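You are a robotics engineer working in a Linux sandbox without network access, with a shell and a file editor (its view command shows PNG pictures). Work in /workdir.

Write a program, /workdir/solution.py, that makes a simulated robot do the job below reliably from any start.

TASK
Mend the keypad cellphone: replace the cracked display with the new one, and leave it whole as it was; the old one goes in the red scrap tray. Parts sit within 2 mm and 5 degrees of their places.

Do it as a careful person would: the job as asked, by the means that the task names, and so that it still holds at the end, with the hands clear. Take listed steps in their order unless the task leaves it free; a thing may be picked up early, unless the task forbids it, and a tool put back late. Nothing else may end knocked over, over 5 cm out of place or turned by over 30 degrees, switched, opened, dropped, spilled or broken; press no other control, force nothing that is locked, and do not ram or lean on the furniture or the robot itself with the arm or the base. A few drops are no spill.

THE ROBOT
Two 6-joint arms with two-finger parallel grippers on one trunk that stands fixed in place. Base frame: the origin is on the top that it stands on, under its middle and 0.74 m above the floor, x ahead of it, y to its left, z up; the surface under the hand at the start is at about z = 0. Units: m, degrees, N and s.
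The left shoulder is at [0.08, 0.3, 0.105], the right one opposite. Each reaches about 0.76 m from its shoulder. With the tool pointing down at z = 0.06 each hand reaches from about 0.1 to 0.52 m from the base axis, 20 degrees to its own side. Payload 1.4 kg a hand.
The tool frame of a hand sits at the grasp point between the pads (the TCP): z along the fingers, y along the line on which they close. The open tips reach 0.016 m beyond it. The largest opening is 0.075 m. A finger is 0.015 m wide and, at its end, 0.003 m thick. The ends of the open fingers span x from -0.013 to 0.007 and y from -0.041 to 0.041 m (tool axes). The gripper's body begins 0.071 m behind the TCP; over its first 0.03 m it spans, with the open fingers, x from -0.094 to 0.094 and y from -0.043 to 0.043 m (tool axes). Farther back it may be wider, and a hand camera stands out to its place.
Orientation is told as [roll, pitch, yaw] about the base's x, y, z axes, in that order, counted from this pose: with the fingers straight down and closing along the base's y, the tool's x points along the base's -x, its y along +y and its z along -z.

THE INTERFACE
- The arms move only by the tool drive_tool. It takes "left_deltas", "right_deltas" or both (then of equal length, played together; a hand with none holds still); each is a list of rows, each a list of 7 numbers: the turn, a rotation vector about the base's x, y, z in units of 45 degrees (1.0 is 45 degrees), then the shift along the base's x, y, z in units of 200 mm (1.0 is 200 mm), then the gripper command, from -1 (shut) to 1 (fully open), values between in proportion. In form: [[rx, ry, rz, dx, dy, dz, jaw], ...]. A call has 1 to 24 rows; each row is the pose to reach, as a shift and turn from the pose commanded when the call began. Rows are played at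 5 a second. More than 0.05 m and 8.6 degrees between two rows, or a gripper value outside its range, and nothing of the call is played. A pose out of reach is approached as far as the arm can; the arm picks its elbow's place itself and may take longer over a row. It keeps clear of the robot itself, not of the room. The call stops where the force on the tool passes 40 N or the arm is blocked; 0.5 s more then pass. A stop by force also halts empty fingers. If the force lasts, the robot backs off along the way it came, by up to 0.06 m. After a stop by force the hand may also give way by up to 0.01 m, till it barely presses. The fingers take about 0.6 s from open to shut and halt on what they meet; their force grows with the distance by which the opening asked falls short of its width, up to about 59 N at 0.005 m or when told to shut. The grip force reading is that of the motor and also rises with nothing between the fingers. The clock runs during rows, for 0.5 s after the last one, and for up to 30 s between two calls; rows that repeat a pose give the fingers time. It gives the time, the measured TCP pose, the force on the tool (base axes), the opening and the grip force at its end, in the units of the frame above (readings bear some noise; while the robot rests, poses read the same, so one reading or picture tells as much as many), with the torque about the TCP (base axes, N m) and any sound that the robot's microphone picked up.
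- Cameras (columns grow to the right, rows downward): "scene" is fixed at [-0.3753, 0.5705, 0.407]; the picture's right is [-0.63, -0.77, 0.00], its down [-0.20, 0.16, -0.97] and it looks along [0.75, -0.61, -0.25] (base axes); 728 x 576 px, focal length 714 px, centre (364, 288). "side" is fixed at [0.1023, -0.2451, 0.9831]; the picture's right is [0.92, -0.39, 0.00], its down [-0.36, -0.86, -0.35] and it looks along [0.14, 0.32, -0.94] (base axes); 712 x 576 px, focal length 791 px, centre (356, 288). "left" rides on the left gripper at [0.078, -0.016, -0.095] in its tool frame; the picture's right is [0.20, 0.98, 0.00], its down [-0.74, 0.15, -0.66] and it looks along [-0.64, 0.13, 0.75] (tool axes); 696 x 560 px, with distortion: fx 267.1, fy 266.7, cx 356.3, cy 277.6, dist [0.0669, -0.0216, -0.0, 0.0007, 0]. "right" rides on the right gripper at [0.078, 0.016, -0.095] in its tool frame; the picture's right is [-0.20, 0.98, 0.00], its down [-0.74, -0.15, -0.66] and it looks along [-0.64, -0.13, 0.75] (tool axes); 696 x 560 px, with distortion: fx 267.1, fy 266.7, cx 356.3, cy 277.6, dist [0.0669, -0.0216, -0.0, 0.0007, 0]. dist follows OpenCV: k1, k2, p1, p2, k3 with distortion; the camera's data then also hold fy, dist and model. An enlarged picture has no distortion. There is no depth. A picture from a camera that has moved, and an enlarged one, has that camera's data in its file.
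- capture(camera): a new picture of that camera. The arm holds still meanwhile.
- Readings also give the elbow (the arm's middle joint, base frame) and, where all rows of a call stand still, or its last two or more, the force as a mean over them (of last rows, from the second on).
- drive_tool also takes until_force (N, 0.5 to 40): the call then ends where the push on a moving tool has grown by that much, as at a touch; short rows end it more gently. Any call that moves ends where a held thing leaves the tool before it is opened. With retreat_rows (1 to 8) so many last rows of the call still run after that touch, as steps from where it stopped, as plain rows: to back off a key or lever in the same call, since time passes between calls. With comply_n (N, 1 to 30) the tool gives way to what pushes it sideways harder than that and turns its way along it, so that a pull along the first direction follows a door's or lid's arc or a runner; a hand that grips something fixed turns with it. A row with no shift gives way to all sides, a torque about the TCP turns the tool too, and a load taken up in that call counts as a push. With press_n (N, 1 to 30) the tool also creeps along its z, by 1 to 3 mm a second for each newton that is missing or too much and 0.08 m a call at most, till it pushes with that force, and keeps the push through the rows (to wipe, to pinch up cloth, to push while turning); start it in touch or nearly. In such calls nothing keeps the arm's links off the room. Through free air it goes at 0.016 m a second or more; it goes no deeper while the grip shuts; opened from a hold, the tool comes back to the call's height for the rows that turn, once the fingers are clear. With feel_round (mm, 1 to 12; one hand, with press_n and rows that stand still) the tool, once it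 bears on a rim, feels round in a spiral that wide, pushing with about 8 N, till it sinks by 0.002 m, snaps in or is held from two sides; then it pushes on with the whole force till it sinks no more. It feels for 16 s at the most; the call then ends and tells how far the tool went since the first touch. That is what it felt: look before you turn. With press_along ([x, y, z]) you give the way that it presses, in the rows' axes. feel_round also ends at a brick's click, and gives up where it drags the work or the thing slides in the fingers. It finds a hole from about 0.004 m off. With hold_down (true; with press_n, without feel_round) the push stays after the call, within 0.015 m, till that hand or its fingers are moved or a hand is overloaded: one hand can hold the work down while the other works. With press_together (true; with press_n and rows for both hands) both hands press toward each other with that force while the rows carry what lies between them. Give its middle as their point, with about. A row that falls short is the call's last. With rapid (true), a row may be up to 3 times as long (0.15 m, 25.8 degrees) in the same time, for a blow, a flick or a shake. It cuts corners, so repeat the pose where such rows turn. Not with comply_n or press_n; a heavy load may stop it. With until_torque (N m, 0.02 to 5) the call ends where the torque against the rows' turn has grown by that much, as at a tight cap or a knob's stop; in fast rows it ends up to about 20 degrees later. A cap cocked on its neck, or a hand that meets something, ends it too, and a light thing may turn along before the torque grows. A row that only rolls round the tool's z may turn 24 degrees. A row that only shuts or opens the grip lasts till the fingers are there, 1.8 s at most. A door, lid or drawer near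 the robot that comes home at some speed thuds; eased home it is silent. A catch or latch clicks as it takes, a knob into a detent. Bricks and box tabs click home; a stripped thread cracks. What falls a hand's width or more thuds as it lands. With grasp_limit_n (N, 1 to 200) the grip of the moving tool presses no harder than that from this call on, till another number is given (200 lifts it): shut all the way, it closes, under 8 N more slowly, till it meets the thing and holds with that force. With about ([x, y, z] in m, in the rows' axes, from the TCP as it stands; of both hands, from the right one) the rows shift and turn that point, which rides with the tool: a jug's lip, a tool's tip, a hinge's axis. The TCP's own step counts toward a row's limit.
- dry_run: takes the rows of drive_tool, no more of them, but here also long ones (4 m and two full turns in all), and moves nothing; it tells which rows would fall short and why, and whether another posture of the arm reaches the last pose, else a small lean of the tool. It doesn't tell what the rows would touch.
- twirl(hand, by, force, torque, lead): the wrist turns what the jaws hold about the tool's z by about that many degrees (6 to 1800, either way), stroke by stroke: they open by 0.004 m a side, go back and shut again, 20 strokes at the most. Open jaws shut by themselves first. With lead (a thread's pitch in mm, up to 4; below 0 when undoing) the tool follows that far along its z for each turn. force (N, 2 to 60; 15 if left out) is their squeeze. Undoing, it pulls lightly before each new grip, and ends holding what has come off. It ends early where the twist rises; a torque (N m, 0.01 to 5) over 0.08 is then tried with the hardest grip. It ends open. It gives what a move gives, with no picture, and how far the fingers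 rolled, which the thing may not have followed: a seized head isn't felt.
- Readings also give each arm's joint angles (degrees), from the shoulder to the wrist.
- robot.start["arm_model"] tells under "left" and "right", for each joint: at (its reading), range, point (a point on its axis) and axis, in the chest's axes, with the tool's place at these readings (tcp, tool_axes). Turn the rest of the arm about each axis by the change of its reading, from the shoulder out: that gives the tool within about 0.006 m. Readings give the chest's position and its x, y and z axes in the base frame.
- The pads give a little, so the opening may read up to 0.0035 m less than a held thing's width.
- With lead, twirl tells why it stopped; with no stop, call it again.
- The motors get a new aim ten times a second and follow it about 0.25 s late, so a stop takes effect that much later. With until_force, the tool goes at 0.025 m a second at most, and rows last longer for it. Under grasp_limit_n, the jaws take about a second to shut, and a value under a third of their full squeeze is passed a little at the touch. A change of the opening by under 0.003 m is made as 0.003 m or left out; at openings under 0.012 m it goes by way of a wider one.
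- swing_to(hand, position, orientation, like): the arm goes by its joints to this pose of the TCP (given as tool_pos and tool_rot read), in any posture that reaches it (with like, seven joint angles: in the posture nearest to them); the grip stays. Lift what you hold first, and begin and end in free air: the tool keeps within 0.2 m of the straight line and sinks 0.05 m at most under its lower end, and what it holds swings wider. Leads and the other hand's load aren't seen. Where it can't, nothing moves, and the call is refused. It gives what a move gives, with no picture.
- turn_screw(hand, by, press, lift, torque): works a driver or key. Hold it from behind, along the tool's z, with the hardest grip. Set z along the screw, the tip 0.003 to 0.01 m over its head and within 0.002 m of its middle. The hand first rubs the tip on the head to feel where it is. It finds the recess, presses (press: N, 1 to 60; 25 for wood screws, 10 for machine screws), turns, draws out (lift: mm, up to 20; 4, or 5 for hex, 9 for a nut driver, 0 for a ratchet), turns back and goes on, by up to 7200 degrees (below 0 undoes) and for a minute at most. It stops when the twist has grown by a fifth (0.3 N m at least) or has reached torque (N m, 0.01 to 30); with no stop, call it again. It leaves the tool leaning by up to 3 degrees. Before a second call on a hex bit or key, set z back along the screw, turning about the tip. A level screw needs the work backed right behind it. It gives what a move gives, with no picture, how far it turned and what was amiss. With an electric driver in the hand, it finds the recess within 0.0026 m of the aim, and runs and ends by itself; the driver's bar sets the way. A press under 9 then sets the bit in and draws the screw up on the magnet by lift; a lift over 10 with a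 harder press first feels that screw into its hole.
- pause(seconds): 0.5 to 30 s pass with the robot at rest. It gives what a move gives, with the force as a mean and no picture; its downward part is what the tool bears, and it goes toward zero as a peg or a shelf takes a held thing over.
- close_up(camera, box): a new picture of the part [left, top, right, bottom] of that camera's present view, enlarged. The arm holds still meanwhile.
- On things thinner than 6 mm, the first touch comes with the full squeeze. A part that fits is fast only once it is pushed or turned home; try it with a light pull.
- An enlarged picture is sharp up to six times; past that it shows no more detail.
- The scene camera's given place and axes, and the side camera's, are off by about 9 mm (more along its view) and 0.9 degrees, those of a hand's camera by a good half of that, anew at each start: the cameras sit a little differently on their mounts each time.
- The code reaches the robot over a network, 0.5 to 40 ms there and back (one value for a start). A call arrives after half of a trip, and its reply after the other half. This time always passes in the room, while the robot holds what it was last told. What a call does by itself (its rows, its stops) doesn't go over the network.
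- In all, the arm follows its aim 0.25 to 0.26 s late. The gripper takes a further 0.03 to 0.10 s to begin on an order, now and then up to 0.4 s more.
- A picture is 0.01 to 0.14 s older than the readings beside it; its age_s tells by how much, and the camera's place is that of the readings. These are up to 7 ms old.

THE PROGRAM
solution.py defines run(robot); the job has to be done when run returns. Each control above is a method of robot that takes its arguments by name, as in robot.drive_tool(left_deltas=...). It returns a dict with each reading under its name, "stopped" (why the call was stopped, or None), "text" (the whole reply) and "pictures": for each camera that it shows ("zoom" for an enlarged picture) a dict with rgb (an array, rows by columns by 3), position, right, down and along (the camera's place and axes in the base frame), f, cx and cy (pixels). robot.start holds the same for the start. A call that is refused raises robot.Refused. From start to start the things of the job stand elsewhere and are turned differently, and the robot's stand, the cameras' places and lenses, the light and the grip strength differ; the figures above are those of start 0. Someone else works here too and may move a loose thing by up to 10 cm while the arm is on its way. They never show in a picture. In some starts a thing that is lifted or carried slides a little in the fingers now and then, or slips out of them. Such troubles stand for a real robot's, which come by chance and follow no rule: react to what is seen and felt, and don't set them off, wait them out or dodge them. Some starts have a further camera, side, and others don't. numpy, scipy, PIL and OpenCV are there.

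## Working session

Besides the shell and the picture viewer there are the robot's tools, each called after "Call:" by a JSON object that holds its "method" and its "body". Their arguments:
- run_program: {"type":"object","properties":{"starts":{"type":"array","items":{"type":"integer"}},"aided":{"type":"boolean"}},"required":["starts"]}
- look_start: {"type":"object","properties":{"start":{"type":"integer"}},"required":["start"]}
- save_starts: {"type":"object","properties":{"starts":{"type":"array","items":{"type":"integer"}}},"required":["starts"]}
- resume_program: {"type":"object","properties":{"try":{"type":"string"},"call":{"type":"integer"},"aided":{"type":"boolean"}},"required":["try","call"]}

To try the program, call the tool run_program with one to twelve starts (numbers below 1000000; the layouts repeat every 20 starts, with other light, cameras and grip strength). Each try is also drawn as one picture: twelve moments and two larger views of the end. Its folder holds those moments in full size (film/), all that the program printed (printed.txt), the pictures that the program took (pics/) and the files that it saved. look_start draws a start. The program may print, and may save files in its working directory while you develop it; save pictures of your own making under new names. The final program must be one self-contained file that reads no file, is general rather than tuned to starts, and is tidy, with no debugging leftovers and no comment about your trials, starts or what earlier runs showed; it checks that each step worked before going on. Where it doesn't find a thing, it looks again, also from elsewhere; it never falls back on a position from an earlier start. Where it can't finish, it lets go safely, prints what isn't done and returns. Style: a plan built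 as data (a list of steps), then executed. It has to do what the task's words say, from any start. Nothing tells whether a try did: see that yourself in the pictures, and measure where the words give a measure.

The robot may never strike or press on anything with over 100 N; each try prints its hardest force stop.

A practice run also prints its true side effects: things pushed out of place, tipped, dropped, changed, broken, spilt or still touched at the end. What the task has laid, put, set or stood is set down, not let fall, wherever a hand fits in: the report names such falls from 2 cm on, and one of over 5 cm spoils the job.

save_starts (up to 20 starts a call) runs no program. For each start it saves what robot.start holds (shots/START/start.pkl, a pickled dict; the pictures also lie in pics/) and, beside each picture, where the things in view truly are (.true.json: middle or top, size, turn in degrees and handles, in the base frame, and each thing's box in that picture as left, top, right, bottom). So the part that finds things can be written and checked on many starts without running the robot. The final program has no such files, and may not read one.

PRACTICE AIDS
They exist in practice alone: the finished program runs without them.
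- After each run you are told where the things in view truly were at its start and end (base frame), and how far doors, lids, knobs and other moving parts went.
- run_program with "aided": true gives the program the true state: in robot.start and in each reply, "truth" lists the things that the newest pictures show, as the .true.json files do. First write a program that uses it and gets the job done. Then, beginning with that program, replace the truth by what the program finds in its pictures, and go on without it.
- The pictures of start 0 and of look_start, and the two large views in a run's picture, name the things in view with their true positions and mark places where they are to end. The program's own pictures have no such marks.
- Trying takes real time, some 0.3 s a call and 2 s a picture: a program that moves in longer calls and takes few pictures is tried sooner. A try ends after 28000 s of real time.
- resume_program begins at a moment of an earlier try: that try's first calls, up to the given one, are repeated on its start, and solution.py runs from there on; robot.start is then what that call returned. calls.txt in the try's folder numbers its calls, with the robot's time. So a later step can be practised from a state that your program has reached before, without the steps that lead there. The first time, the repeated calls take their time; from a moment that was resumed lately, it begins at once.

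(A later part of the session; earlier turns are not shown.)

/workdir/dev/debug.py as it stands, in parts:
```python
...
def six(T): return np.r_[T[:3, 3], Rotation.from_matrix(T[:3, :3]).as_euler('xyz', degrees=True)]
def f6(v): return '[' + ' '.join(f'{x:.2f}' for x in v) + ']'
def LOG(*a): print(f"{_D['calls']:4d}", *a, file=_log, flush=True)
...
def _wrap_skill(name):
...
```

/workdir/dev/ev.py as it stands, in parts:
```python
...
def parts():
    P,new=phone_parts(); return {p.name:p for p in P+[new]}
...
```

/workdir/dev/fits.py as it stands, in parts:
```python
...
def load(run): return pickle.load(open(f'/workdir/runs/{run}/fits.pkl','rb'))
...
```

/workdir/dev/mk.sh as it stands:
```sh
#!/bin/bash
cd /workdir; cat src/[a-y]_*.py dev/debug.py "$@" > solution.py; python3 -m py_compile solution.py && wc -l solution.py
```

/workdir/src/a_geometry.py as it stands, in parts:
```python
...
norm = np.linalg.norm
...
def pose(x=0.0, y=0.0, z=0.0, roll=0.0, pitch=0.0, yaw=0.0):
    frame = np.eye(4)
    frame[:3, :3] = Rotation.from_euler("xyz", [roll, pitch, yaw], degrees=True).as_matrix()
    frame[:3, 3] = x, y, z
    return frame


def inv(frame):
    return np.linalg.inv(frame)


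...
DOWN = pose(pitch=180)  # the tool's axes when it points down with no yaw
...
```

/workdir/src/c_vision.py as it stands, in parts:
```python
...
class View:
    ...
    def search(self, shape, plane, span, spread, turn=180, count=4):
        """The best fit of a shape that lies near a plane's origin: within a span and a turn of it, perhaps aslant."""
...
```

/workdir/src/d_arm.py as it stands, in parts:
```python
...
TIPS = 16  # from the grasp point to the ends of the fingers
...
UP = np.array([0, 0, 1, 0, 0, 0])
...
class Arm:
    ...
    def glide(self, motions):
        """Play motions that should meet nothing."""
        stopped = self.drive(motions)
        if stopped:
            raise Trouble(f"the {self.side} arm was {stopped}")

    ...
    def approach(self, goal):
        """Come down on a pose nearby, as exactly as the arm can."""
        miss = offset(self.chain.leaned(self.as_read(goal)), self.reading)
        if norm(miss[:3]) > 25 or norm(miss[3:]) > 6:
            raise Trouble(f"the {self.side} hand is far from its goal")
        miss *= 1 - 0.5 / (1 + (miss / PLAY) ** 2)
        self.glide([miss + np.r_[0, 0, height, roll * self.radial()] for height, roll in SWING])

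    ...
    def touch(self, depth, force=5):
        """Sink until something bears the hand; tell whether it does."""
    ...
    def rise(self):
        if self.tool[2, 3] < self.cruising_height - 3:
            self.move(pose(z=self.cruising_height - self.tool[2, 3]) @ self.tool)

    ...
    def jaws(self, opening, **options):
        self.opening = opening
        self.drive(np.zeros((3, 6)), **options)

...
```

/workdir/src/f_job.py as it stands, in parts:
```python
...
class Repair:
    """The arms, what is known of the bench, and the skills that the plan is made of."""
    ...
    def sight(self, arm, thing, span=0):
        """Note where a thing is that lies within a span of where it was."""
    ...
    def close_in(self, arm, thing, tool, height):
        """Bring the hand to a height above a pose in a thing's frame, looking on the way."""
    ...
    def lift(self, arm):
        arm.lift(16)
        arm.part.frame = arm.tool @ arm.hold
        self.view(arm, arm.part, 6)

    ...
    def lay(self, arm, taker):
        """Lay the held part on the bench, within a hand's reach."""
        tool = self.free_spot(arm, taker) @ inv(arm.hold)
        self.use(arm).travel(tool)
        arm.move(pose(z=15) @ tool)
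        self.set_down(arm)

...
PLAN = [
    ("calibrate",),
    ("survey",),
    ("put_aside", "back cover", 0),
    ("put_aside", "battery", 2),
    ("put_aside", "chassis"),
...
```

```bash
cd /workdir; cat dev/digest.py; cat dev/fits.py; grep -v '^ *[0-9]*    [lr] ' runs/020_start35/log.txt | cut -c1-190 | sed -n 1,140p
```

```text
#!/usr/bin/env python3
import sys,re,glob,numpy as np
names={'new display':'new display','board':'long green board','chassis':'grey chassis','battery':'white battery','back cover':'red back cover'}
for d in sorted(sum((glob.glob(f'/workdir/runs/{a}_start*') for a in sys.argv[1:]),[]),key=lambda s:(s.split('_start')[0],int(s.split('start')[1]))):
    L=open(d+'/log.txt').read().split('\n'); g=[]; gi=[]; cur=None; seat=[]; tr=[]; step=''; minsh={}; first={}; last={}; tilt={}; F=0
    for l in L:
        w=l.split()
        if len(w)<2: continue
        if w[1]=='==': step=' '.join(w[2:-1])
        if w[1]=='--':
            if w[2]=='grasp': g.append(0); cur=g
            elif w[2]=='guide_in': gi.append([0,0]); cur=gi
            else: cur=None
        if w[1]=='HOLD': cur=None; m=re.search(r'tilt \[(\S+) (\S+)',l); tilt=m and np.hypot(float(m[1]),float(m[2]))
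        if w[1] in 'lr' and w[2].startswith('10x') and cur is g and 'grasp_limit' not in l: g[-1]+=1
        if w[1] in 'lr' and w[2].startswith('10x') and cur is gi: gi[-1][0]+=1
        if w[1]=='MISS' and cur is gi: gi[-1][1]+=1
        if w[1]=='SEATED': v=np.array(re.search(r'\[(.*)\]',l)[1].split(),float); seat.append(f"{np.hypot(*v[:2]):.1f}/{v[2]:.1f}"+('' if 'True' in l else '!'))
        if w[1]=='!!': tr.append(f"{w[0]}:{l.split('(',1)[1][5:-2]}")
        if w[1] in('track','search') and step not in('survey','recover','calibrate'):
            m=re.search(r'q\d+ (.*) ([\d.]+)/(\d+) moved',l); k=m[1].split()[0][:4]; minsh[k]=min(minsh.get(k,1),float(m[2]))
        if w[1]=='truth':
            for n,t in names.items():
                m=re.search(t+r' \[(.*?)\] (\S+) (\S+?)(;|$)',l)
                if m and step=='put_in '+n: last[n]=(np.array(m[1].split(','),float),float(m[2]),m[3])
            m=re.search(r'red back cover \[(.*?)\]',l)
            if m and 'ph' not in first: first['ph']=np.array(m[1].split(','),float)*[1,1,0]
    bad=[]
    for n,want in (('new display',(0,-18,25)),('board',(0,0,28.5)),('chassis',(0,0,30.7)),('battery',(0,-2.5,34)),('back cover',(0,0,35))):
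        if n in last and 'ph' in first:
            e=last[n][0]-first['ph']-want
            if abs(e).max()>1.1 or abs(last[n][1]+90)>1.1 or last[n][2] not in('0','0.0'): bad.append(f"{n}{e.round(1).tolist()}{last[n][1:]}")
        elif 'ph' in first: bad.append(n+' unseen')
    print(d.split('/')[-1][4:].replace('start',''),f"tilt {tilt:.0f}" if tilt else '','grasp',*g,'| guide',*[f"{a}+{b-a}" for a,b in gi],'| seat',*seat,'| low',*[f"{k}{v*100:.0f}" for k,v in minsh.items() if v<0.68],'|',*bad,*tr)
#!/usr/bin/env python3
# usage: fits.py RUN cols width pic[:name]...   draws the recorded fits
exec(open('/workdir/dev/new.py').read())
def load(run): return pickle.load(open(f'/workdir/runs/{run}/fits.pkl','rb'))
def view_of(run,f):
    im=cv2.imread(f"/workdir/runs/{run}/q{f['pic']:04d}.jpg")[:,:,::-1]; b=Shape(); b.solids=f['blinds']
    return View({**f['lens'],'rgb':im},f['camera'],b)
def shape_of(f): s=Shape(); vars(s).update(f['shape']); return s
if __name__=='__main__':
    ims=[]; run=None
    for a in sys.argv[3:]:
        if '_start' in a: run=a; F=load(run); continue
        pic,_,name=a.partition(':'); fs=[f for f in F if f['pic']==int(pic) and name in f['name']]
        ims.append(draw(view_of(run,fs[0]),[(shape_of(f),f['frame'],view_of(run,f)) for f in fs],crop=bool(name)))
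    import os; os.path.exists('/workdir/v/a.png') and os.remove('/workdir/v/a.png')
    mont('/workdir/v/a.png',int(sys.argv[1]),int(sys.argv[2]),ims)
   0 == calibrate  t=0
   2   track q2 shape96 1.00/84 moved [4.89 1.97 -6.21 -0.10 -0.52 0.10] at [324.23 301.08 135.82 -179.70 0.22 -179.70] 0.0s
   4   track q4 shape96 1.00/84 moved [8.48 1.08 -7.38 -0.26 0.71 0.06] at [319.88 -297.42 136.75 179.34 -1.12 179.54] 0.0s
   4 truth new display [184.0, 37.0, 14.0] -120.0 0; grey chassis [305.0, 110.0, 31.0] -90.0 0; red back cover [305.0, 110.0, 35.0] -90.0 0; ribbed parts rest [300.0, 335.0, 6.0] -90.0 0; re
   4 == survey  t=3.8
   4 -- find scrap tray  t=3.8
   7   search q7 scrap tray 1.00/94 moved [168.20 45.70 -5.75 1.21 -0.97 28.51] at [358.97 -105.50 -5.75 1.21 -0.97 93.41] 0.3s
   8   search q8 scrap tray 0.92/93 moved [-3.08 0.96 3.64 0.13 -0.41 0.04] at [358.27 -108.69 -2.14 1.34 -1.38 93.44] 0.2s
   8 -- find spare part's rest  t=10.7
  10   search q10 spare part's rest 0.46/83 moved [193.05 37.81 -7.02 -0.55 -9.28 31.55] at [375.92 -85.11 -7.02 -0.55 -9.28 96.85] 0.3s
  11   search q11 spare part's rest 0.16/83 moved [-1.46 -0.29 -1.11 0.77 0.50 -0.98] at [376.37 -86.32 -8.35 0.38 -8.79 95.86] 0.2s
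  13   search q13 spare part's rest 0.53/81 moved [82.99 -71.32 5.88 -11.63 -3.68 -89.72] at [363.92 -81.36 5.88 -11.63 -3.68 0.97] 0.3s
  14   search q14 spare part's rest 0.45/87 moved [-7.61 -2.72 1.26 -0.88 0.03 -89.89] at [356.25 -83.89 7.18 2.85 -11.58 -89.68] 0.2s
  16   search q16 spare part's rest 1.00/100 moved [126.91 -18.13 2.18 0.56 -0.93 -52.41] at [177.82 43.19 2.18 0.56 -0.93 62.58] 0.3s
  17   search q17 spare part's rest 1.00/100 moved [-2.77 -2.64 4.49 0.11 0.18 0.12] at [178.89 39.43 6.59 0.67 -0.75 62.70] 0.2s
  17 -- inspect right spare part's rest t=18.5
  19   search q19 spare part's rest 1.00/100 moved [4.35 -5.42 2.10 -0.12 -0.32 0.13] at [186.30 38.62 2.10 -0.12 -0.32 62.82] 0.1s
  19 -- find ribbed rest  t=21.3
  23   search q23 ribbed rest 0.95/219 moved [-21.09 -25.28 -4.27 -1.59 -2.43 -34.22] at [296.60 327.73 -4.27 -1.59 -2.43 -89.32] 0.4s
  24   search q24 ribbed rest 0.95/223 moved [0.04 -0.08 0.45 -0.24 0.13 -179.95] at [296.53 327.71 -3.82 1.36 2.56 90.73] 0.3s
  24 -- find phone  t=29.3
  26   search q26 phone 0.19/508 moved [150.06 -164.68 -1.96 -14.11 -1.42 -52.74] at [279.24 106.65 -1.96 -14.11 -1.42 -108.12] 1.5s
  28   search q28 phone 0.59/441 moved [75.47 -6.85 0.48 -1.01 2.45 175.75] at [303.73 108.42 0.48 -1.01 2.45 90.57] 1.6s
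  29   search q29 phone 0.69/590 moved [1.65 1.16 2.99 -1.42 1.64 179.99] at [302.50 110.19 3.37 -0.41 -0.81 -89.41] 1.5s
  29 -- inspect left spare part's rest t=35.7
  31   search q31 spare part's rest 1.00/100 moved [-0.45 5.40 -1.90 0.32 0.99 -2.84] at [180.73 40.16 -1.90 0.32 0.99 59.98] 0.1s
  32   search q32 new display 0.89/167 moved [1.29 0.38 4.97 0.67 0.63 -179.86] at [182.84 43.09 16.97 0.67 0.63 -119.86] 0.2s
  32 truth new display [184.0, 37.0, 14.0] -120.0 0; grey chassis [305.0, 110.0, 31.0] -90.0 0; red back cover [305.0, 110.0, 35.0] -90.0 0; spare part rest [184.0, 37.0, 6.0] -120.0 0; red 
  32 == put_aside back cover  t=41.9
  32 -- take_out back cover t=41.9
  32 -- grasp left back cover phone t=41.9
  34   search q34 phone 0.61/484 moved [-1.89 -0.23 1.78 0.17 2.20 0.31] at [303.18 113.95 1.78 0.17 2.20 -89.09] 1.2s
  37   search q37 phone 0.66/432 moved [0.37 -0.73 0.90 0.20 -1.79 -0.09] at [302.26 110.54 0.90 0.20 -1.79 -89.26] 1.0s
  39   track q39 phone 0.71/447 moved [-0.23 0.41 -0.26 -0.02 -0.01 0.08] at [302.41 112.85 -0.26 -0.02 -0.01 -89.12] 0.1s
  41   track q41 phone 0.69/434 moved [0.04 0.27 0.27 0.07 -0.19 0.00] at [302.70 112.83 0.27 0.07 -0.19 -89.12] 0.1s
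  43   track q43 phone 0.72/423 moved [0.18 0.12 -0.40 0.08 -0.01 0.06] at [302.75 112.83 -0.40 0.08 -0.01 -89.05] 0.1s
  45   track q45 phone 0.73/424 moved [-0.11 -0.09 0.05 0.01 0.01 -0.04] at [302.59 112.95 0.05 0.01 0.01 -89.09] 0.1s
  48   search q48 back cover 0.80/131 moved [0.07 -0.16 0.05 -0.75 0.15 -0.10] at [301.72 112.37 43.35 -0.75 0.15 -89.39] 0.2s
  48 HOLD back cover [-0.18 -0.17 0.14 0.43 -0.17 0.22] tilt [3.84 -1.00 0.00] shift [0.00 0.00 1.49]
  48 -- lay_on left ribbed rest t=64.3
  52   search q52 back cover 0.69/131 moved [-0.49 -0.25 0.77 0.94 1.38 -0.11] at [373.59 334.14 49.22 1.54 1.23 89.77] 0.2s
  52   search q52 ribbed rest 0.94/180 moved [0.60 -2.64 1.41 -0.14 -0.93 0.37] at [302.27 334.38 1.41 -0.14 -0.93 91.07] 0.2s
  55   search q55 back cover 0.78/130 moved [0.11 0.09 -0.05 -0.16 -0.41 0.18] at [377.78 334.23 39.39 0.53 0.85 91.33] 0.2s
  55   search q55 ribbed rest 0.94/176 moved [-0.96 -0.33 0.05 -0.03 -0.16 -0.42] at [302.48 332.36 0.05 -0.03 -0.16 90.65] 0.2s
  62   search q62 back cover 0.91/162 moved [-1.28 -0.12 0.73 -0.52 -0.36 0.14] at [378.38 331.65 9.72 -0.53 -0.76 90.67] 0.2s
  62 truth new display [184.0, 37.0, 14.0] -120.0 0; grey chassis [305.0, 110.0, 31.0] -90.0 0; red back cover [376.0, 335.0, 10.0] 90.0 0; ribbed parts rest [300.0, 335.0, 6.0] -90.0 0; red
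  62 == put_aside battery  t=88.3
  62 -- take_out battery t=88.3
  62 -- grasp left battery phone t=88.3
  66   search q66 phone 0.68/704 moved [1.65 -2.04 -0.23 -0.77 -0.25 -0.41] at [300.56 111.26 -0.23 -0.77 -0.25 -89.49] 1.3s
  69   search q69 phone 0.72/634 moved [-0.43 0.19 -0.85 -0.13 -0.37 0.07] at [301.85 112.05 -0.85 -0.13 -0.37 -89.43] 1.2s
  71   track q71 phone 0.75/615 moved [-0.40 0.39 -0.53 -0.06 -0.01 0.24] at [302.38 112.90 -0.53 -0.06 -0.01 -89.18] 0.1s
  73   track q73 phone 0.77/594 moved [0.20 -0.36 0.22 0.09 0.05 -0.05] at [302.08 112.71 0.22 0.09 0.05 -89.23] 0.1s
  76   search q76 battery 0.96/97 moved [-0.17 -0.19 0.27 0.14 0.33 0.15] at [301.75 109.93 43.17 0.14 0.33 -89.09] 0.2s
  76 HOLD battery [-0.07 0.09 -0.07 -0.36 -0.23 -0.47] tilt [3.77 -1.05 0.00] shift [0.00 0.00 1.21]
  76 -- lay_on left ribbed rest t=113.5
  80   search q80 battery 0.80/96 moved [-0.12 -0.03 0.49 -0.21 -0.67 0.28] at [228.06 332.76 49.77 -0.32 -1.33 90.15] 0.1s
  80   search q80 ribbed rest 0.70/181 moved [2.28 -2.09 2.39 -0.66 -1.35 0.25] at [304.51 334.51 2.39 -0.66 -1.35 90.90] 0.3s
  83   search q83 battery 0.80/84 moved [0.01 -0.05 0.01 -0.47 0.44 -0.77] at [230.20 331.65 44.59 -1.39 -1.49 90.58] 0.1s
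  83   search q83 ribbed rest 0.74/189 moved [-0.98 -0.48 0.07 -0.01 -0.11 -0.36] at [305.00 333.53 2.44 -0.67 -1.47 90.54] 0.3s
  90   search q90 battery 0.97/134 moved [0.22 -0.13 -0.58 0.03 1.05 0.42] at [229.68 331.19 15.25 0.11 1.12 90.81] 0.2s
  90 truth new display [184.0, 37.0, 14.0] -120.0 0; white battery [226.0, 335.0, 15.0] 90.0 0; grey chassis [305.0, 110.0, 31.0] -90.0 0; red back cover [376.0, 335.0, 10.0] 90.0 0; ribbed 
  90 == put_aside chassis t=137.1
  90 -- take_out chassis t=137.1
  90 -- grasp left chassis phone t=137.1
  94   search q94 phone 0.68/728 moved [0.95 -2.32 -1.20 -1.69 -0.09 -0.39] at [299.70 111.68 -1.20 -1.69 -0.09 -89.63] 1.4s
  97   search q97 phone 0.75/690 moved [-1.06 0.36 -0.42 0.12 -0.40 0.56] at [302.49 112.90 -0.42 0.12 -0.40 -89.10] 1.1s
  99   track q99 phone 0.80/649 moved [0.40 0.31 -0.20 0.11 0.02 -0.07] at [302.68 112.92 -0.20 0.11 0.02 -89.15] 0.1s
 101   track q101 phone 0.79/624 moved [0.00 -0.25 0.03 0.02 -0.01 0.01] at [302.33 112.89 0.03 0.02 -0.01 -89.14] 0.1s
 104   search q104 chassis 0.94/297 moved [0.08 -0.08 -0.06 -0.21 0.18 -0.03] at [301.10 113.32 35.94 -0.31 0.18 -89.28] 0.3s
 104 HOLD chassis [-0.04 -0.01 0.42 -0.01 -0.28 0.01] tilt [3.71 -0.98 0.00] shift [0.00 0.00 1.45]
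 104 -- lay left left t=162.3
 104 -- free_spot left left t=162.3
 113   search q113 chassis 0.80/351 moved [-0.08 0.11 -0.53 0.14 0.29 0.03] at [198.26 180.94 0.21 -0.04 0.27 -88.76] 0.5s
 113 truth new display [184.0, 37.0, 14.0] -120.0 0; long green board [305.0, 110.0, 29.0] -90.0 0; grey chassis [203.0, 180.0, 6.0] -89.0 0; red back cover [376.0, 335.0, 10.0] 90.0 0; spar
 113 == put_aside board  t=177.5
 113 -- take_out board t=177.5
 113 -- grasp left board phone t=177.5
 116   search q116 phone 0.71/777 moved [-1.13 0.47 0.86 -0.14 0.11 -0.18] at [302.77 114.03 0.86 -0.14 0.11 -89.33] 1.0s
 119   search q119 phone 0.78/752 moved [0.41 -0.08 -0.78 0.23 0.08 0.14] at [302.89 113.46 -0.78 0.23 0.08 -89.19] 0.9s
 121   track q121 phone 0.77/696 moved [0.88 -0.35 -0.03 -0.05 -0.14 -0.05] at [302.32 112.50 -0.03 -0.05 -0.14 -89.24] 0.1s
 123   track q123 phone 0.77/711 moved [-0.41 0.23 0.14 -0.06 -0.05 0.05] at [302.58 113.03 0.14 -0.06 -0.05 -89.19] 0.1s
 125   track q125 phone 0.75/695 moved [0.23 -0.35 -0.24 0.06 -0.05 -0.07] at [302.29 112.84 -0.24 0.06 -0.05 -89.26] 0.1s
 128   search q128 board 0.88/308 moved [-0.24 -0.07 0.13 -0.73 0.25 0.06] at [301.52 113.71 39.93 -0.92 0.25 -89.09] 0.2s
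 128 HOLD board [0.25 -0.15 -1.02 0.66 -0.01 -0.06] tilt [3.72 -0.91 0.00] shift [0.00 0.00 1.52]
 128 -- lay_on left ribbed rest t=198.4
 132   search q132 board 0.70/309 moved [0.31 0.19 -1.00 0.86 -0.73 -0.18] at [304.73 331.89 53.93 0.99 -1.23 89.66] 0.4s
 132   search q132 ribbed rest 0.76/179 moved [2.29 1.31 2.55 0.44 0.66 -179.55] at [302.98 334.28 2.55 0.44 0.66 -88.99] 0.3s
 135   search q135 board 0.72/309 moved [-0.36 -0.05 0.95 -2.31 -0.13 -0.01] at [302.72 334.00 42.23 -1.42 -0.90 90.77] 0.3s
 135   search q135 ribbed rest 0.74/168 moved [-0.56 -0.52 -0.33 -0.05 0.00 179.88] at [303.03 332.96 -0.33 -0.05 0.00 -89.10] 0.3s
 142   search q142 board 0.91/348 moved [-0.25 -0.20 -1.17 -0.38 -0.53 0.04] at [303.39 333.22 13.01 -0.39 -0.51 91.48] 0.3s
 142 truth new display [184.0, 37.0, 14.0] -120.0 0; long green board [300.0, 336.0, 13.0] 91.0 0; white battery [226.0, 335.0, 15.0] 90.0 0; grey chassis [203.0, 180.0, 6.0] -89.0 0; red ba
 142 == discard cracked display t=223.0
 142 -- take_out cracked display t=223.0
 142 -- grasp left cracked display phone t=223.0
 146   search q146 phone 0.66/728 moved [0.17 -1.52 -0.64 -0.97 -0.24 -0.35] at [300.73 112.69 -0.64 -0.97 -0.24 -89.60] 1.0s
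 149   search q149 phone 0.79/708 moved [-0.15 0.19 -1.28 0.13 0.14 0.42] at [302.31 113.19 -1.28 0.13 0.14 -89.20] 0.7s
 151   track q151 phone 0.79/649 moved [0.17 -0.01 0.15 -0.06 -0.12 0.04] at [302.17 112.87 0.15 -0.06 -0.12 -89.15] 0.1s
 153   track q153 phone 0.80/638 moved [-0.23 0.04 -0.05 -0.01 0.03 0.04] at [302.25 113.19 -0.05 -0.01 0.03 -89.11] 0.0s
 156   search q156 cracked display 1.00/146 moved [0.89 -0.62 -0.41 0.01 -0.07 -0.26] at [301.50 95.58 35.09 -0.09 -0.07 -89.27] 0.2s
 156 HOLD cracked display [-0.20 -0.13 0.37 -0.02 0.09 0.11] tilt [3.84 -1.02 0.00] shift [0.00 0.00 1.05]
 156 -- lay left right t=247.6
 156 -- free_spot left right t=247.6
 165   search q165 cracked display 0.95/191 moved [-0.22 0.72 0.32 0.60 -0.98 0.00] at [249.32 -29.76 3.80 0.18 -0.65 -88.70] 0.2s
 165 -- pick_up cracked display right t=262.1
 165 -- grasp right cracked display cracked display t=262.1
 169   search q169 cracked display 0.81/191 moved [-0.74 -1.06 -3.99 -0.29 0.09 2.21] at [248.25 -29.09 -0.20 -0.14 -0.56 -86.49] 0.3s
 172   search q172 cracked display 0.98/191 moved [-0.01 1.33 -0.29 -0.34 0.86 -0.01] at [249.58 -29.01 -0.50 -0.47 0.29 -86.51] 0.2s
 174   track q174 cracked display 0.97/191 moved [-0.68 -0.38 0.08 0.27 -0.08 0.11] at [249.15 -28.35 -0.42 -0.20 0.21 -86.40] 0.0s
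 176   track q176 cracked display 0.98/191 moved [0.33 0.36 -0.13 -0.00 0.01 -0.07] at [249.53 -28.65 -0.55 -0.21 0.22 -86.47] 0.0s
 178   track q178 cracked display 0.98/191 moved [-0.33 -0.36 0.16 -0.05 -0.09 0.02] at [249.16 -28.35 -0.39 -0.26 0.14 -86.45] 0.0s
 181   search q181 cracked display 1.00/156 moved [0.09 -0.25 0.21 0.07 0.02 -0.07] at [249.30 -28.26 12.42 0.12 0.46 -86.61] 0.2s
 181 HOLD cracked display [0.32 -0.10 -0.97 -0.09 -0.11 179.94] tilt [-2.02 -0.35 0.00] shift [-3.21 3.68 -1.35]
 181 -- lay_on right scrap tray t=289.4
 184   search q184 cracked display 0.77/155 moved [0.68 -0.16 0.96 0.43 -1.13 -0.38] at [358.73 -109.36 53.48 0.74 -1.06 -87.71] 0.2s
 184   search q184 scrap tray 0.92/119 moved [-8.77 -5.58 -2.13 1.23 1.01 -0.51] at [364.48 -116.48 -2.13 1.23 1.01 92.95] 0.1s
 187   search q187 cracked display 0.94/155 moved [-0.17 0.05 -0.15 -0.17 0.53 0.16] at [363.65 -117.87 37.26 0.08 -0.81 -87.06] 0.1s
 187   search q187 scrap tray 0.96/117 moved [0.32 0.53 -0.73 -1.08 -0.25 -0.02] at [365.40 -114.85 -0.73 -1.08 -0.25 92.95] 0.1s
 194   search q194 cracked display 1.00/191 moved [0.06 0.17 -1.21 -0.10 0.90 0.21] at [366.87 -114.03 5.21 -0.19 0.45 -86.84] 0.2s
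 194 truth new display [184.0, 37.0, 14.0] -120.0 0; grey chassis [203.0, 180.0, 6.0] -89.0 0; red back cover [376.0, 335.0, 10.0] 90.0 0; cracked display [368.0, -119.0, 6.0] -90.0 0; red s
 194 == put_in new display t=306.7
 194 -- pick_up new display left t=306.7
 194 -- grasp left new display new display t=306.7
 198   search q198 new display 0.71/167 moved [2.33 -1.73 -1.59 -0.36 -0.05 0.12] at [180.21 41.94 15.33 0.31 0.58 -119.75] 0.3s
 201   search q201 new display 0.98/138 moved [0.80 0.28 -2.57 -0.33 -1.20 0.03] at [180.08 41.12 12.75 -0.01 -0.62 -119.73] 0.2s
 203   track q203 new display 1.00/138 moved [-0.28 0.78 0.21 0.01 0.17 0.16] at [180.90 40.98 12.96 -0.01 -0.45 -119.57] 0.0s
 205   track q205 new display 1.00/138 moved [-0.02 -0.12 -0.11 -0.05 0.01 -0.03] at [180.80 41.05 12.86 -0.06 -0.45 -119.60] 0.0s
 208   search q208 new display 1.00/122 moved [0.70 -0.88 0.26 -3.28 0.20 -0.34] at [179.49 41.68 25.92 -3.34 -0.25 -119.95] 0.2s
 208 HOLD new display [-0.22 -0.92 -0.49 3.10 -0.24 0.35] tilt [3.84 -1.02 0.00] shift [0.00 0.00 1.05]
 208 -- guide_in new display t=328.9
 211   search q211 new display 0.72/121 moved [1.79 0.73 -2.46 -0.66 -1.15 -0.00] at [301.32 94.09 48.59 -1.07 -1.48 -89.83] 0.2s
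 211   search q211 phone 0.84/270 moved [-0.54 0.40 0.57 -0.02 0.13 179.72] at [302.65 113.71 0.57 -0.02 0.13 90.60] 0.6s
 211 !! Trouble("the phone is out of the left hand's reach")
 211 truth new display [302.0, 93.0, 54.0] -90.0 1; grey chassis [203.0, 180.0, 6.0] -89.0 0; red back cover [376.0, 335.0, 10.0] 90.0 0; cracked display [368.0, -119.0, 6.0] -90.0 0; spare 
 211 == recover  t=333.1
 211 truth new display [302.0, 93.0, 54.0] -90.0 1; grey chassis [203.0, 180.0, 6.0] -89.0 0; red back cover [376.0, 335.0, 10.0] 90.0 0; cracked display [368.0, -119.0, 6.0] -90.0 0; spare 
 211 == put_in new display t=333.1
 211 -- lay left left t=333.1
 211 -- free_spot left left t=333.1
 220   search q220 new display 0.91/138 moved [-0.78 -0.33 -0.04 0.31 -2.08 0.39] at [260.26 448.46 3.22 0.55 -1.92 91.31] 0.2s
```

```bash
cd /workdir; head -3 runs/021_start39/calls.txt; tail -3 runs/021_start39/calls.txt; sed -n 250,260p runs/021_start39/calls.txt; ls runs/021_start39/state*; grep -n '^ *2[5-7][0-9] ' runs/021_start39/log.txt | cut -c1-230 | sed -n 1,60p
```

```text
1 1.9 s drive_tool
2 1.9 s close_up
3 3.6 s drive_tool
433 637.5 s drive_tool
434 639.0 s drive_tool
435 642.7 s drive_tool
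250 395.3 s drive_tool
251 395.4 s close_up
252 398.3 s drive_tool
253 398.3 s close_up
254 400.1 s drive_tool
255 400.1 s close_up
256 402.0 s drive_tool
257 405.9 s drive_tool
258 407.4 s drive_tool
259 409.8 s drive_tool
260 410.9 s drive_tool
runs/021_start39/state106.pkl
runs/021_start39/state135.pkl
runs/021_start39/state190.pkl
runs/021_start39/state222.pkl
runs/021_start39/state255.pkl
runs/021_start39/state256.pkl
runs/021_start39/state291.pkl
runs/021_start39/state292.pkl
runs/021_start39/state319.pkl
runs/021_start39/state320.pkl
runs/021_start39/state347.pkl
runs/021_start39/state348.pkl
runs/021_start39/state375.pkl
runs/021_start39/state376.pkl
runs/021_start39/state405.pkl
runs/021_start39/state406.pkl
runs/021_start39/state433.pkl
193: 250    l 10x[-0.39 -0.15 -0.07 -0.06 -0.15 -0.03]  SEAT [-0.52 0.19 4.84 0.16 0.18 -0.04] F [2.2, -3.8, 4.9] gap 40.7  
194: 251   search q251 board 0.98/306 moved [0.01 0.01 -0.03 0.01 -0.02 -0.00] at [357.03 91.65 31.81 0.17 0.16 -93.75] 0.3s
195: 251   track q251 phone 0.88/306 moved [0.14 0.18 0.21 0.10 0.00 0.06] at [356.97 91.01 0.21 0.10 0.00 -93.65] 0.0s
196: 251 MISS board [-0.65 0.08 4.60 0.07 0.16 -0.10] hold [-0.33 0.88 -4.02 -5.09 0.04 0.18]
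197: 252    l 10x[-0.05 -0.41 0.34 -0.10 0.05 0.05]  SEAT [0.01 -0.02 4.61 -0.13 -0.14 -0.08] F [-1.0, 0.2, 1.8] gap 40.7  
198: 253   search q253 board 0.98/306 moved [-0.05 0.01 0.08 0.06 0.05 -0.02] at [356.89 91.06 31.69 -0.07 -0.09 -93.75] 0.3s
199: 253   track q253 phone 0.85/304 moved [-0.23 -0.05 -0.22 -0.04 0.01 -0.04] at [356.86 91.24 -0.22 -0.04 0.01 -93.69] 0.0s
200: 253 MISS board [0.18 0.02 4.91 -0.03 -0.10 -0.06] hold [-0.29 0.88 -4.10 -5.15 -0.01 0.19]
201: 254    l 20x[0.00 0.00 -10.91 0.00 0.00 0.00] {'until_force': 5} SEAT [0.16 0.02 5.01 -0.03 -0.00 -0.06] F [0.2, 0.0, 2.6] gap 40.7 stopped in row 4 (left hand): the force on the tool changed by as much as was asked; the comm
202: 255   search q255 board 0.98/306 moved [-0.01 -0.01 0.01 0.02 -0.00 -0.01] at [356.88 91.08 32.01 -0.01 -0.00 -93.76] 0.3s
203: 255   track q255 phone 0.86/304 moved [-0.10 -0.08 0.26 -0.04 0.15 -0.02] at [356.82 91.34 0.26 -0.04 0.15 -93.71] 0.0s
204: 255 MISS board [0.17 0.06 4.75 0.02 -0.15 -0.05] hold [-0.28 0.90 -4.10 -5.17 -0.00 0.20]
205: 255 !! Trouble('the board has shifted in the fingers')
206: 255 truth new display [355.0, 92.0, 25.0] -90.0 0; long green board [355.0, 110.0, 34.0] -90.0 0; grey chassis [259.0, 207.0, 8.0] -90.0 2; red back cover [425.0, 337.0, 10.0] 90.0 0; spare part rest [236.0, 5.0, 6.0] -111.0 
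207: 255 == recover  t=400.1
208: 256    l 5x[0.00 0.00 23.65 -0.00 0.00 -0.00]  SEAT [0.44 0.46 25.96 -0.08 -0.15 -0.05] F [-0.4, -0.1, -2.3] gap 40.7  
209: 256 truth new display [355.0, 92.0, 25.0] -90.0 0; long green board [356.0, 109.0, 54.0] -90.0 0; grey chassis [259.0, 207.0, 8.0] -90.0 2; red back cover [425.0, 337.0, 10.0] 90.0 0; spare part rest [236.0, 5.0, 6.0] -111.0 
210: 256 == put_in board t=402.0
211: 256 -- lay left left t=402.0
212: 256 -- free_spot left left t=402.0
213: 257    l 12x[-177.28 89.22 2.45 -0.53 0.59 0.02]  T [182.30 179.60 68.05 -4.87 -0.28 -94.14] F [2.1, -1.4, 0.2] gap 40.7  
214: 258    l 5x[-1.38 0.62 -42.45 0.26 0.34 0.63]  T [178.90 181.70 26.55 -5.30 0.18 -93.47] F [1.5, -0.1, 0.5] gap 40.7  
215: 259    l 20x[0.00 0.00 -25.00 0.00 0.00 0.00] {'until_force': 5} T [179.60 182.00 18.55 -5.30 0.18 -93.27] F [0.9, -2.2, 1.8] gap 40.7 stopped in row 10 (left hand): the force on the tool changed by as much as was asked; the 
216: 260    l 20x[0.00 0.00 -25.00 0.00 0.00 0.00] {'until_force': 5} T [179.50 181.80 18.55 -5.30 0.18 -93.37] F [1.1, -1.5, 2.7] gap 40.7 stopped in row 3 (left hand): the force on the tool changed by as much as was asked; the c
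217: 261    l 2x[0.00 0.00 2.00 0.00 0.00 0.00]  T [179.90 180.40 19.95 -5.19 0.09 -93.47] F [0.3, 1.4, -1.7] gap 40.7  
218: 262    l 3x[0.00 0.00 0.00 0.00 0.00 0.00]  T [180.10 180.20 20.45 -5.09 -0.11 -93.45] F [0.3, -0.2, -0.3] gap 54.8  
219: 263    l 7x[-1.06 1.06 18.00 0.00 0.00 0.00]  T [178.90 181.00 37.55 -4.99 -0.20 -93.45] F [1.5, -0.6, -0.9] gap 54.8  
220: 264   search q264 board 0.96/348 moved [0.01 -0.51 -8.04 0.04 -0.03 0.06] at [178.47 180.23 1.31 0.02 0.06 -93.61] 0.4s
221: 264 -- pick_up board left t=415.1
222: 264 -- grasp left board board t=415.1
223: 265    l 5x[0.00 0.00 42.45 -0.00 -0.00 -0.00]  T [178.80 181.70 80.35 -5.09 -0.01 -93.36] F [-0.1, 0.9, -2.7] gap 54.8  
224: 266    l 5x[-0.34 -1.48 -0.35 -0.27 -5.07 0.12]  T [176.50 178.80 80.75 -1.13 -0.05 -93.76] F [1.1, -1.3, 1.4] gap 46.8  
225: 267   search q267 board 0.95/348 moved [1.14 1.37 0.46 0.21 0.19 -0.15] at [179.76 179.01 1.77 0.23 0.25 -93.76] 0.5s
226: 268    l 5x[3.19 0.15 -0.75 0.25 -1.43 0.12]  T [179.70 179.90 79.65 0.10 0.18 -93.77] F [1.0, -0.4, 1.7] gap 46.8  
227: 269    l 5x[-0.07 -1.02 -47.18 0.04 -0.11 0.03]  T [179.40 178.30 32.95 0.54 0.12 -93.67] F [0.9, 0.4, 1.6] gap 46.8  
228: 270   search q270 board 0.98/348 moved [0.24 -0.84 0.28 -0.25 0.09 0.14] at [178.90 178.82 2.04 -0.02 0.34 -93.62] 0.3s
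229: 271    l 10x[-0.31 0.23 -10.10 0.18 0.48 0.01]  T [180.40 179.60 23.35 0.74 0.72 -93.11] F [-0.6, -0.5, 1.3] gap 46.8  
230: 272   track q272 board 0.99/339 moved [0.19 -0.18 -0.25 -0.03 -0.19 0.07] at [178.71 178.64 1.80 -0.05 0.14 -93.55] 0.0s
231: 273    l 10x[-1.49 -0.79 -0.53 -0.48 0.79 -0.46]  T [178.80 179.50 22.75 -0.05 0.33 -93.38] F [-1.5, -0.1, 1.3] gap 46.8  
232: 274   track q274 board 0.99/348 moved [-0.40 0.31 -0.17 0.01 -0.06 0.09] at [179.04 179.03 1.62 -0.04 0.09 -93.45] 0.0s
233: 275    l 10x[0.13 -0.31 -6.26 -0.17 0.00 -0.05]  T [178.80 178.80 18.05 0.15 0.13 -93.57] F [-0.2, -2.1, 11.8] gap 46.6  
234: 276   track q276 board 0.99/348 moved [0.02 0.07 0.04 0.04 0.02 0.04] at [179.10 179.00 1.66 -0.00 0.11 -93.41] 0.0s
235: 277    l 10x[0.17 0.09 -1.32 -0.01 0.09 0.09]  T [178.90 179.00 17.55 -0.14 0.24 -93.28] F [-0.3, -1.5, 18.5] gap 46.6  
236: 278   track q278 board 0.99/348 moved [0.27 -0.40 -0.38 -0.02 0.06 -0.23] at [178.69 178.75 1.28 -0.02 0.17 -93.65] 0.0s
237: 279    l 10x[-0.11 -0.16 -1.19 -0.03 -0.08 -0.29]  T [179.00 179.20 17.55 -0.15 0.13 -93.37] F [1.6, -3.0, 21.1] gap 46.4  
```

```bash
cd /workdir; cat > dev/fz.py <<'E'
import re,glob,sys,numpy as np
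v=[]
for d in sorted(glob.glob('/workdir/runs/019_start*')+glob.glob('/workdir/runs/020_start*')):
    cur=None; a=[]
    for l in open(d+'/log.txt'):
        w=l.split()
        if len(w)<3: continue
        if w[1]=='--': cur=w[2]+' '+' '.join(w[3:-1])
        if w[1] in 'lr' and w[2].startswith('10x') and cur and cur.startswith('grasp'):
            F=np.array(re.search(r' F \[(.*?)\]',l)[1].split(','),float); a.append(F[2])
    a=np.array(a); print(d.split('/')[-1],len(a),np.percentile(a,[0,10,50,90,100]).round(1))
E
python3 dev/fz.py; cat dev/flip.py | head -30
```

```text
019_start11 41 [-2.2 -0.5  1.1  2.   4.6]
019_start17 33 [0.3 0.9 1.5 2.  3.2]
019_start2 35 [0.1 0.3 1.3 2.  7.8]
019_start3 33 [0.4 0.5 1.5 1.9 2.9]
019_start5 37 [-1.   0.1  1.2  1.9  4.3]
019_start7 35 [-0.5  0.5  1.3  2.   2.8]
020_start20 34 [-0.5  0.8  1.5  2.1  2.7]
020_start21 26 [0.4 0.6 1.6 1.9 2.2]
020_start22 43 [-0.5  0.3  1.2  2.1  4.4]
020_start23 35 [0.1 0.6 1.4 2.1 2.5]
020_start24 34 [-1.   0.   1.2  2.1  2.4]
020_start25 35 [-0.7  0.5  1.1  2.1  2.6]
020_start28 85 [ 0.3  0.9 17.5 31.6 38.9]
020_start33 39 [0.5 1.1 1.4 2.  2.8]
020_start34 36 [-0.3  0.6  1.4  2.   2.3]
020_start35 27 [0.4 0.9 1.2 2.  2.4]
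020_start38 51 [-1.1  0.   1.4  2.3  4.6]
020_start39 133 [ 0.2  1.5 22.6 33.2 39.2]
import re,glob,numpy as np
for f in sorted(glob.glob('runs/01[23]_*/log.txt')):
    L=[l for l in open(f)]; prev=None
    for l in L:
        m=re.match(r'\s*(\d+)\s+([lr]) (\d+)x\[(.*?)\].*?(T|SEAT) \[(.*?)\]',l)
        if not m: continue
        d=np.array(m[4].split(),float); T=np.array(m[6].split(),float)
        if prev is not None and m[5]=='T' and prev[0]=='T' and prev[2]==m[2] and d[2]>15 and d[2]<31 and np.hypot(*d[:2])<2.5 and prev[3]:
            foot=np.array([60,300 if m[2]=='l' else -300]); u=T[:2]-foot; r=np.linalg.norm(u); u/=r; e=T[:3]-prev[1][:3]-d[:3]
            print(f[5:16],m[1],m[2],'r %.0f rad %.1f tan %.1f z %.1f'%(r,e[:2]@u,u[0]*e[1]-u[1]*e[0],e[2]))
        prev=(m[5],T,m[2],not d.any())
```

```bash
cd /workdir; cat dev/rep.py; cat > dev/x_exp.py <<'E'
RESUME = ('/workdir/runs/021_start39/state256.pkl', 0)
def exp(self):
    arm = self.left; part = self.parts['board']
    self.lay(arm, arm)
    def attempt(name, grip, opening, squeeze, force):
        LOG('=====', name)
        arm.rise(); arm.opening = opening
        self.close_in(arm, part, grip, 16)
        for _ in range(3):
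            arm.approach(part.frame @ pose(z=3) @ grip); self.sight(arm, part)
        arm.touch(8, force)
        self.sight(arm, part)
        LOG('tips', f6(six(inv(part.frame) @ arm.tool @ pose(z=TIPS) @ DOWN)))
        arm.jaws(0, grasp_limit_n=squeeze)
        self.sight(arm, part, span=10)
        LOG('tips', f6(six(inv(part.frame) @ arm.tool @ pose(z=TIPS) @ DOWN)), 'gap', arm.gap)
        arm.lift(10)
        self.sight(arm, part, span=10)
        LOG('lifted: tips', f6(six(inv(part.frame) @ arm.tool @ pose(z=TIPS) @ DOWN)), 'gap', arm.gap, 'part', f6(six(part.frame)))
        arm.touch(15); arm.glide([2 * UP] * 2); arm.jaws(opening); arm.lift(18)
        self.sight(arm, part, span=10)
    attempt('edges', pose(z=TIPS) @ DOWN, 48, 20, 5)
    attempt('shield', pose(x=23, z=1 + TIPS) @ DOWN, 35, 20, 5)
    attempt('edges', pose(z=TIPS) @ DOWN, 48, 20, 5)
    attempt('small shield', pose(x=-17, z=1 + TIPS) @ DOWN, 24, 20, 5)
Repair.exp = exp
_wrap_skill('exp')
PLAN[:] = [('exp',)]
Repair.carry_out = lambda self, s, *d: getattr(self, s)()
E
dev/mk.sh dev/x_exp.py
```

```text
def rep(f,a,b):
    f='/workdir/'+f; s=open(f).read(); assert s.count(a)==1,(f,s.count(a),a); open(f,'w').write(s.replace(a,b))
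def cut(f,a,b,new):
    f='/workdir/'+f; s=open(f).read(); i=s.index(a); j=s.index(b,i) if b else len(s); open(f,'w').write(s[:i]+new+s[j:])
1313 solution.py
```

Call:
{"method": "resume_program", "body": {"try": "021_start39", "call": 256, "aided": true}}

```text
start 39: the program ran to its end; ended at 547 s after 108 calls; force stops 0; side effects: none; picture: runs/022_start39/film.png
truly, at the start (base frame, m): new display middle [0.236, 0.005, 0.014], turned -111.0 degrees; grey chassis middle [0.355, 0.11, 0.031], turned -90.0 degrees; red back cover middle [0.355, 0.11, 0.035], turned -90.0 degrees; scrap top [0.415, -0.12, 0.004], turned -90.0 degrees; ribbed parts rest middle [0.35, 0.335, 0.006], turned -90.0 degrees; red scrap tray middle [0.415, -0.12, 0.013], turned -90.0 degrees; leaflet middle [0.627, 0.161, 0.133], turned -89.0 degrees; spare part rest middle [0.236, 0.005, 0.006], turned -111.0 degrees
truly, at the end (base frame, m): new display middle [0.355, 0.092, 0.025], turned -90.0 degrees; long green board middle [0.183, 0.205, 0.001], turned -91.0 degrees; white battery middle [0.275, 0.336, 0.015], turned 89.0 degrees; grey chassis middle [0.259, 0.207, 0.008], turned -90.0 degrees; red back cover middle [0.425, 0.337, 0.01], turned 90.0 degrees; cracked display middle [0.416, -0.118, 0.006], turned -90.0 degrees; scrap top [0.415, -0.12, 0.004], turned -90.0 degrees; ribbed parts rest middle [0.35, 0.335, 0.006], turned -90.0 degrees; spare part rest middle [0.236, 0.005, 0.006], turned -111.0 degrees; red scrap tray middle [0.415, -0.12, 0.013], turned -90.0 degrees; leaflet middle [0.627, 0.161, 0.133], turned -89.0 degrees
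The new display is in, the phone is whole again, and the cracked display lies in the scrap tray.
calls 364 t 546.8 cpu 12
```

```bash
cd /workdir; grep -E "=====|tips|grasp_limit|until_force|!!" runs/022_start39/log.txt | cut -c1-220
```

```text
 259    l 20x[0.00 0.00 -25.00 0.00 0.00 0.00] {'until_force': 5} T [178.70 180.80 18.45 -5.67 0.41 -93.29] F [-0.1, 0.8, 2.8] gap 40.7 stopped in row 9 (left hand): the force on the tool changed by as much as was asked;
 260    l 20x[0.00 0.00 -25.00 0.00 0.00 0.00] {'until_force': 5} T [178.60 180.60 18.35 -5.77 0.51 -93.40] F [1.0, 0.7, 2.6] gap 40.7 stopped in row 3 (left hand): the force on the tool changed by as much as was asked; 
 264 ===== edges
 277    l 20x[0.00 0.00 -8.00 0.00 0.00 0.00] {'until_force': 5} T [177.40 179.30 18.15 -0.15 0.13 -93.67] F [-1.5, 1.9, 2.8] gap 47.7 stopped in row 11 (left hand): the force on the tool changed by as much as was asked;
 278    l 20x[0.00 0.00 -8.00 0.00 0.00 0.00] {'until_force': 5} T [177.70 179.60 18.35 0.06 0.04 -93.46] F [0.3, -1.2, 0.6] gap 47.7 stopped in row 5 (left hand): the force on the tool changed by as much as was asked; t
 279 tips [-0.18 -0.15 0.34 -0.03 -0.17 -0.10]
 280    l 3x[0.00 0.00 0.00 0.00 0.00 0.00] {'grasp_limit_n': 20} T [177.30 178.80 18.25 -0.15 0.03 -93.86] F [-0.3, 3.3, 0.2] gap 41.2  
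 281 tips [-0.38 -0.05 0.38 -0.20 -0.16 -0.04] gap 41.2
 283 lifted: tips [-0.65 -0.47 4.61 0.19 -0.57 0.16] gap 30.700000000000003 part [177.86 178.50 2.74 -0.04 0.11 -93.79]
 284    l 20x[0.00 0.00 -15.00 0.00 0.00 0.00] {'until_force': 5} T [176.60 180.60 20.85 0.04 0.02 -93.76] F [-1.3, 1.3, 1.1] gap 0.0 stopped in row 6 (left hand): the force on the tool changed by as much as was asked; t
 285    l 20x[0.00 0.00 -15.00 0.00 0.00 0.00] {'until_force': 5} T [176.50 180.40 20.75 -0.06 0.22 -93.78] F [-1.5, 2.7, 2.0] gap 0.0 stopped in row 5 (left hand): the force on the tool changed by as much as was asked; 
 289 ===== shield
 302    l 20x[0.00 0.00 -8.00 0.00 0.00 0.00] {'until_force': 5} T [178.70 155.30 18.85 0.42 0.44 -93.69] F [1.1, -2.7, 1.3] gap 36.1 stopped in row 12 (left hand): the force on the tool changed by as much as was asked; 
 303    l 20x[0.00 0.00 -8.00 0.00 0.00 0.00] {'until_force': 5} T [178.60 155.20 18.85 0.41 0.34 -93.79] F [1.1, -1.2, 1.6] gap 36.1 stopped in row 6 (left hand): the force on the tool changed by as much as was asked; t
 304 tips [22.35 0.57 1.18 0.28 0.23 0.06]
 305    l 3x[0.00 0.00 0.00 0.00 0.00 0.00] {'grasp_limit_n': 20} T [178.40 154.90 18.85 0.21 0.34 -93.89] F [-0.9, 1.4, -0.3] gap 29.2  
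 306 tips [22.45 -0.02 1.21 0.23 0.21 0.16] gap 29.2
 308 lifted: tips [22.47 -0.04 1.17 0.20 0.22 0.16] gap 29.2 part [179.61 177.71 9.91 0.11 -0.17 -94.03]
 309    l 20x[0.00 0.00 -15.00 0.00 0.00 0.00] {'until_force': 5} T [177.80 156.20 18.95 0.21 0.24 -93.78] F [0.9, -3.0, 1.3] gap 29.2 stopped in row 18 (left hand): the force on the tool changed by as much as was asked;
 310    l 20x[0.00 0.00 -15.00 0.00 0.00 0.00] {'until_force': 5} T [177.80 156.40 18.85 0.21 0.34 -93.79] F [-0.4, -1.2, 1.5] gap 29.2 stopped in row 4 (left hand): the force on the tool changed by as much as was asked;
 314 ===== edges
 327    l 20x[0.00 0.00 -8.00 0.00 0.00 0.00] {'until_force': 5} T [179.90 179.20 18.55 0.38 -0.03 -94.06] F [1.1, -2.0, -0.8] gap 48.1 stopped in row 10 (left hand): the force on the tool changed by as much as was asked
 328    l 20x[0.00 0.00 -8.00 0.00 0.00 0.00] {'until_force': 5} T [179.70 179.10 18.45 0.38 0.07 -94.17] F [0.4, -0.1, 1.7] gap 48.1 stopped in row 5 (left hand): the force on the tool changed by as much as was asked; t
 329 tips [-0.07 0.50 0.48 0.33 -0.11 -0.09]
 330    l 3x[0.00 0.00 0.00 0.00 0.00 0.00] {'grasp_limit_n': 20} T [179.60 179.10 18.35 0.08 -0.03 -94.16] F [-1.0, 1.7, 0.0] gap 41.2  
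 331 tips [-0.35 -0.05 0.49 0.04 -0.13 -0.04] gap 41.2
 333 lifted: tips [-0.68 -1.48 4.76 0.22 -0.53 -0.04] gap 28.1 part [180.31 177.83 2.49 0.07 0.20 -94.30]
 334    l 20x[0.00 0.00 -15.00 0.00 0.00 0.00] {'until_force': 5} T [178.20 179.60 21.05 0.19 -0.03 -94.36] F [-0.2, 0.0, 0.8] gap 0.0 stopped in row 7 (left hand): the force on the tool changed by as much as was asked; 
 335    l 20x[0.00 0.00 -15.00 0.00 0.00 0.00] {'until_force': 5} T [178.40 179.70 20.95 0.08 0.16 -94.37] F [-0.7, 0.9, 1.4] gap 0.0 stopped in row 4 (left hand): the force on the tool changed by as much as was asked; t
 339 ===== small shield
 352    l 20x[0.00 0.00 -8.00 0.00 0.00 0.00] {'until_force': 5} T [181.60 196.10 19.45 -0.16 0.21 -94.38] F [0.2, -0.3, 2.8] gap 24.1 stopped in row 11 (left hand): the force on the tool changed by as much as was asked;
 353    l 20x[0.00 0.00 -8.00 0.00 0.00 0.00] {'until_force': 5} T [181.80 196.40 19.45 -0.16 0.21 -94.28] F [0.5, -0.1, 3.1] gap 24.1 stopped in row 7 (left hand): the force on the tool changed by as much as was asked; 
 354 tips [-16.80 0.13 1.17 -0.22 0.10 -0.13]
 355    l 3x[0.00 0.00 0.00 0.00 0.00 0.00] {'grasp_limit_n': 20} T [181.80 196.00 19.65 -0.26 0.10 -94.47] F [0.4, -0.4, 0.0] gap 17.0  
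 356 tips [-16.75 -0.06 1.23 -0.30 0.05 -0.02] gap 17.0
 358 lifted: tips [-16.73 -0.05 1.23 -0.36 0.08 -0.02] gap 17.0 part [180.04 180.19 11.27 0.20 -0.18 -94.34]
 359    l 20x[0.00 0.00 -15.00 0.00 0.00 0.00] {'until_force': 5} T [180.40 197.50 19.45 -0.37 0.19 -94.48] F [0.1, -0.4, 2.1] gap 17.0 stopped in row 18 (left hand): the force on the tool changed by as much as was asked
 360    l 20x[0.00 0.00 -15.00 0.00 0.00 0.00] {'until_force': 5} T [180.50 197.80 19.45 -0.17 0.09 -94.37] F [-1.3, 1.4, 1.7] gap 17.0 stopped in row 4 (left hand): the force on the tool changed by as much as was asked;
```

```bash
cd /workdir; cat > dev/slides.py <<'E'
import pickle,glob,sys,numpy as np,re
from scipy.spatial.transform import Rotation
for d in sorted(sum((glob.glob(f'/workdir/runs/{a}_start*') for a in sys.argv[1:]),[])):
    out=[]
    for f in pickle.load(open(d+'/fits.pkl','rb')):
        if f['name'] in f['held'] and f['kind']=='search':
            T=np.linalg.inv(f['guess'])@f['frame']; v=np.r_[T[:3,3],Rotation.from_matrix(T[:3,:3]).as_euler('xyz',degrees=True)]
            if (np.linalg.norm(v[:3])>2.2 or np.linalg.norm(v[3:])>3.5): out.append(f"   {f['pic']} {f['name']} {f['share']:.2f} {v.round(1).tolist()}")
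    L=[l.split()[0]+' '+l.split('(',1)[1][1:-3] for l in open(d+'/log.txt') if ' !! ' in l and 'slipped' in l]
    if out or L: print(d.split('/')[-1],L); print('\n'.join(out))
E
python3 dev/slides.py 017 018 019 020 021
```

```text
017_start0 []
   198 new display 0.98 [1.3, 0.5, -1.8, -0.6, -1.1, -0.1]
018_start11 ['157 the cracked display slipped from the fingers']

018_start16 []
   184 cracked display 0.81 [1.2, -0.3, 1.9, 0.6, -0.3, -0.5]
018_start17 []
   194 new display 1.00 [2.0, -0.2, 0.9, 1.3, 0.0, -0.0]
018_start4 ['163 the cracked display slipped from the fingers']

019_start11 ['298 the chassis slipped from the fingers']

019_start17 []
   349 back cover 0.98 [1.0, -1.4, 0.9, -4.0, 1.0, 0.1]
019_start2 []
   211 new display 1.00 [1.2, 1.8, 0.6, 1.4, 0.1, 0.3]
   214 new display 1.00 [1.8, 0.5, -1.6, -0.1, -0.6, -0.1]
020_start20 ['175 the cracked display slipped from the fingers', '207 the new display slipped from the fingers']

020_start23 []
   221 new display 0.97 [1.3, 0.4, -1.8, -0.8, -1.3, 0.0]
020_start24 ['180 the cracked display slipped from the fingers']

020_start25 []
   345 battery 0.73 [-4.7, -0.2, -0.3, 0.8, 1.8, 179.5]
   348 battery 0.85 [-5.1, -0.1, -0.3, 0.2, 1.2, -179.9]
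020_start28 ['233 the board slipped from the fingers']
   199 new display 0.94 [1.8, 0.4, -2.3, -1.0, -1.5, -0.1]
   204 new display 0.88 [-1.7, -0.2, 2.5, 1.3, 1.4, 0.7]
020_start33 ['252 the board slipped from the fingers']

020_start35 []
   211 new display 0.72 [1.8, 0.7, -2.5, -0.7, -1.2, -0.0]
   236 new display 0.81 [6.1, 1.5, -10.2, 0.2, -9.6, 0.7]
   240 new display 0.75 [-3.5, -1.1, 8.8, -1.0, 8.2, -1.1]
   372 chassis 0.74 [0.4, 0.1, -3.7, -0.8, -1.7, -0.4]
020_start39 ['123 the board slipped from the fingers', '143 the board slipped from the fingers']

021_start39 []
   238 board 0.98 [-0.2, 0.5, 1.9, 4.6, 0.0, -0.0]
```

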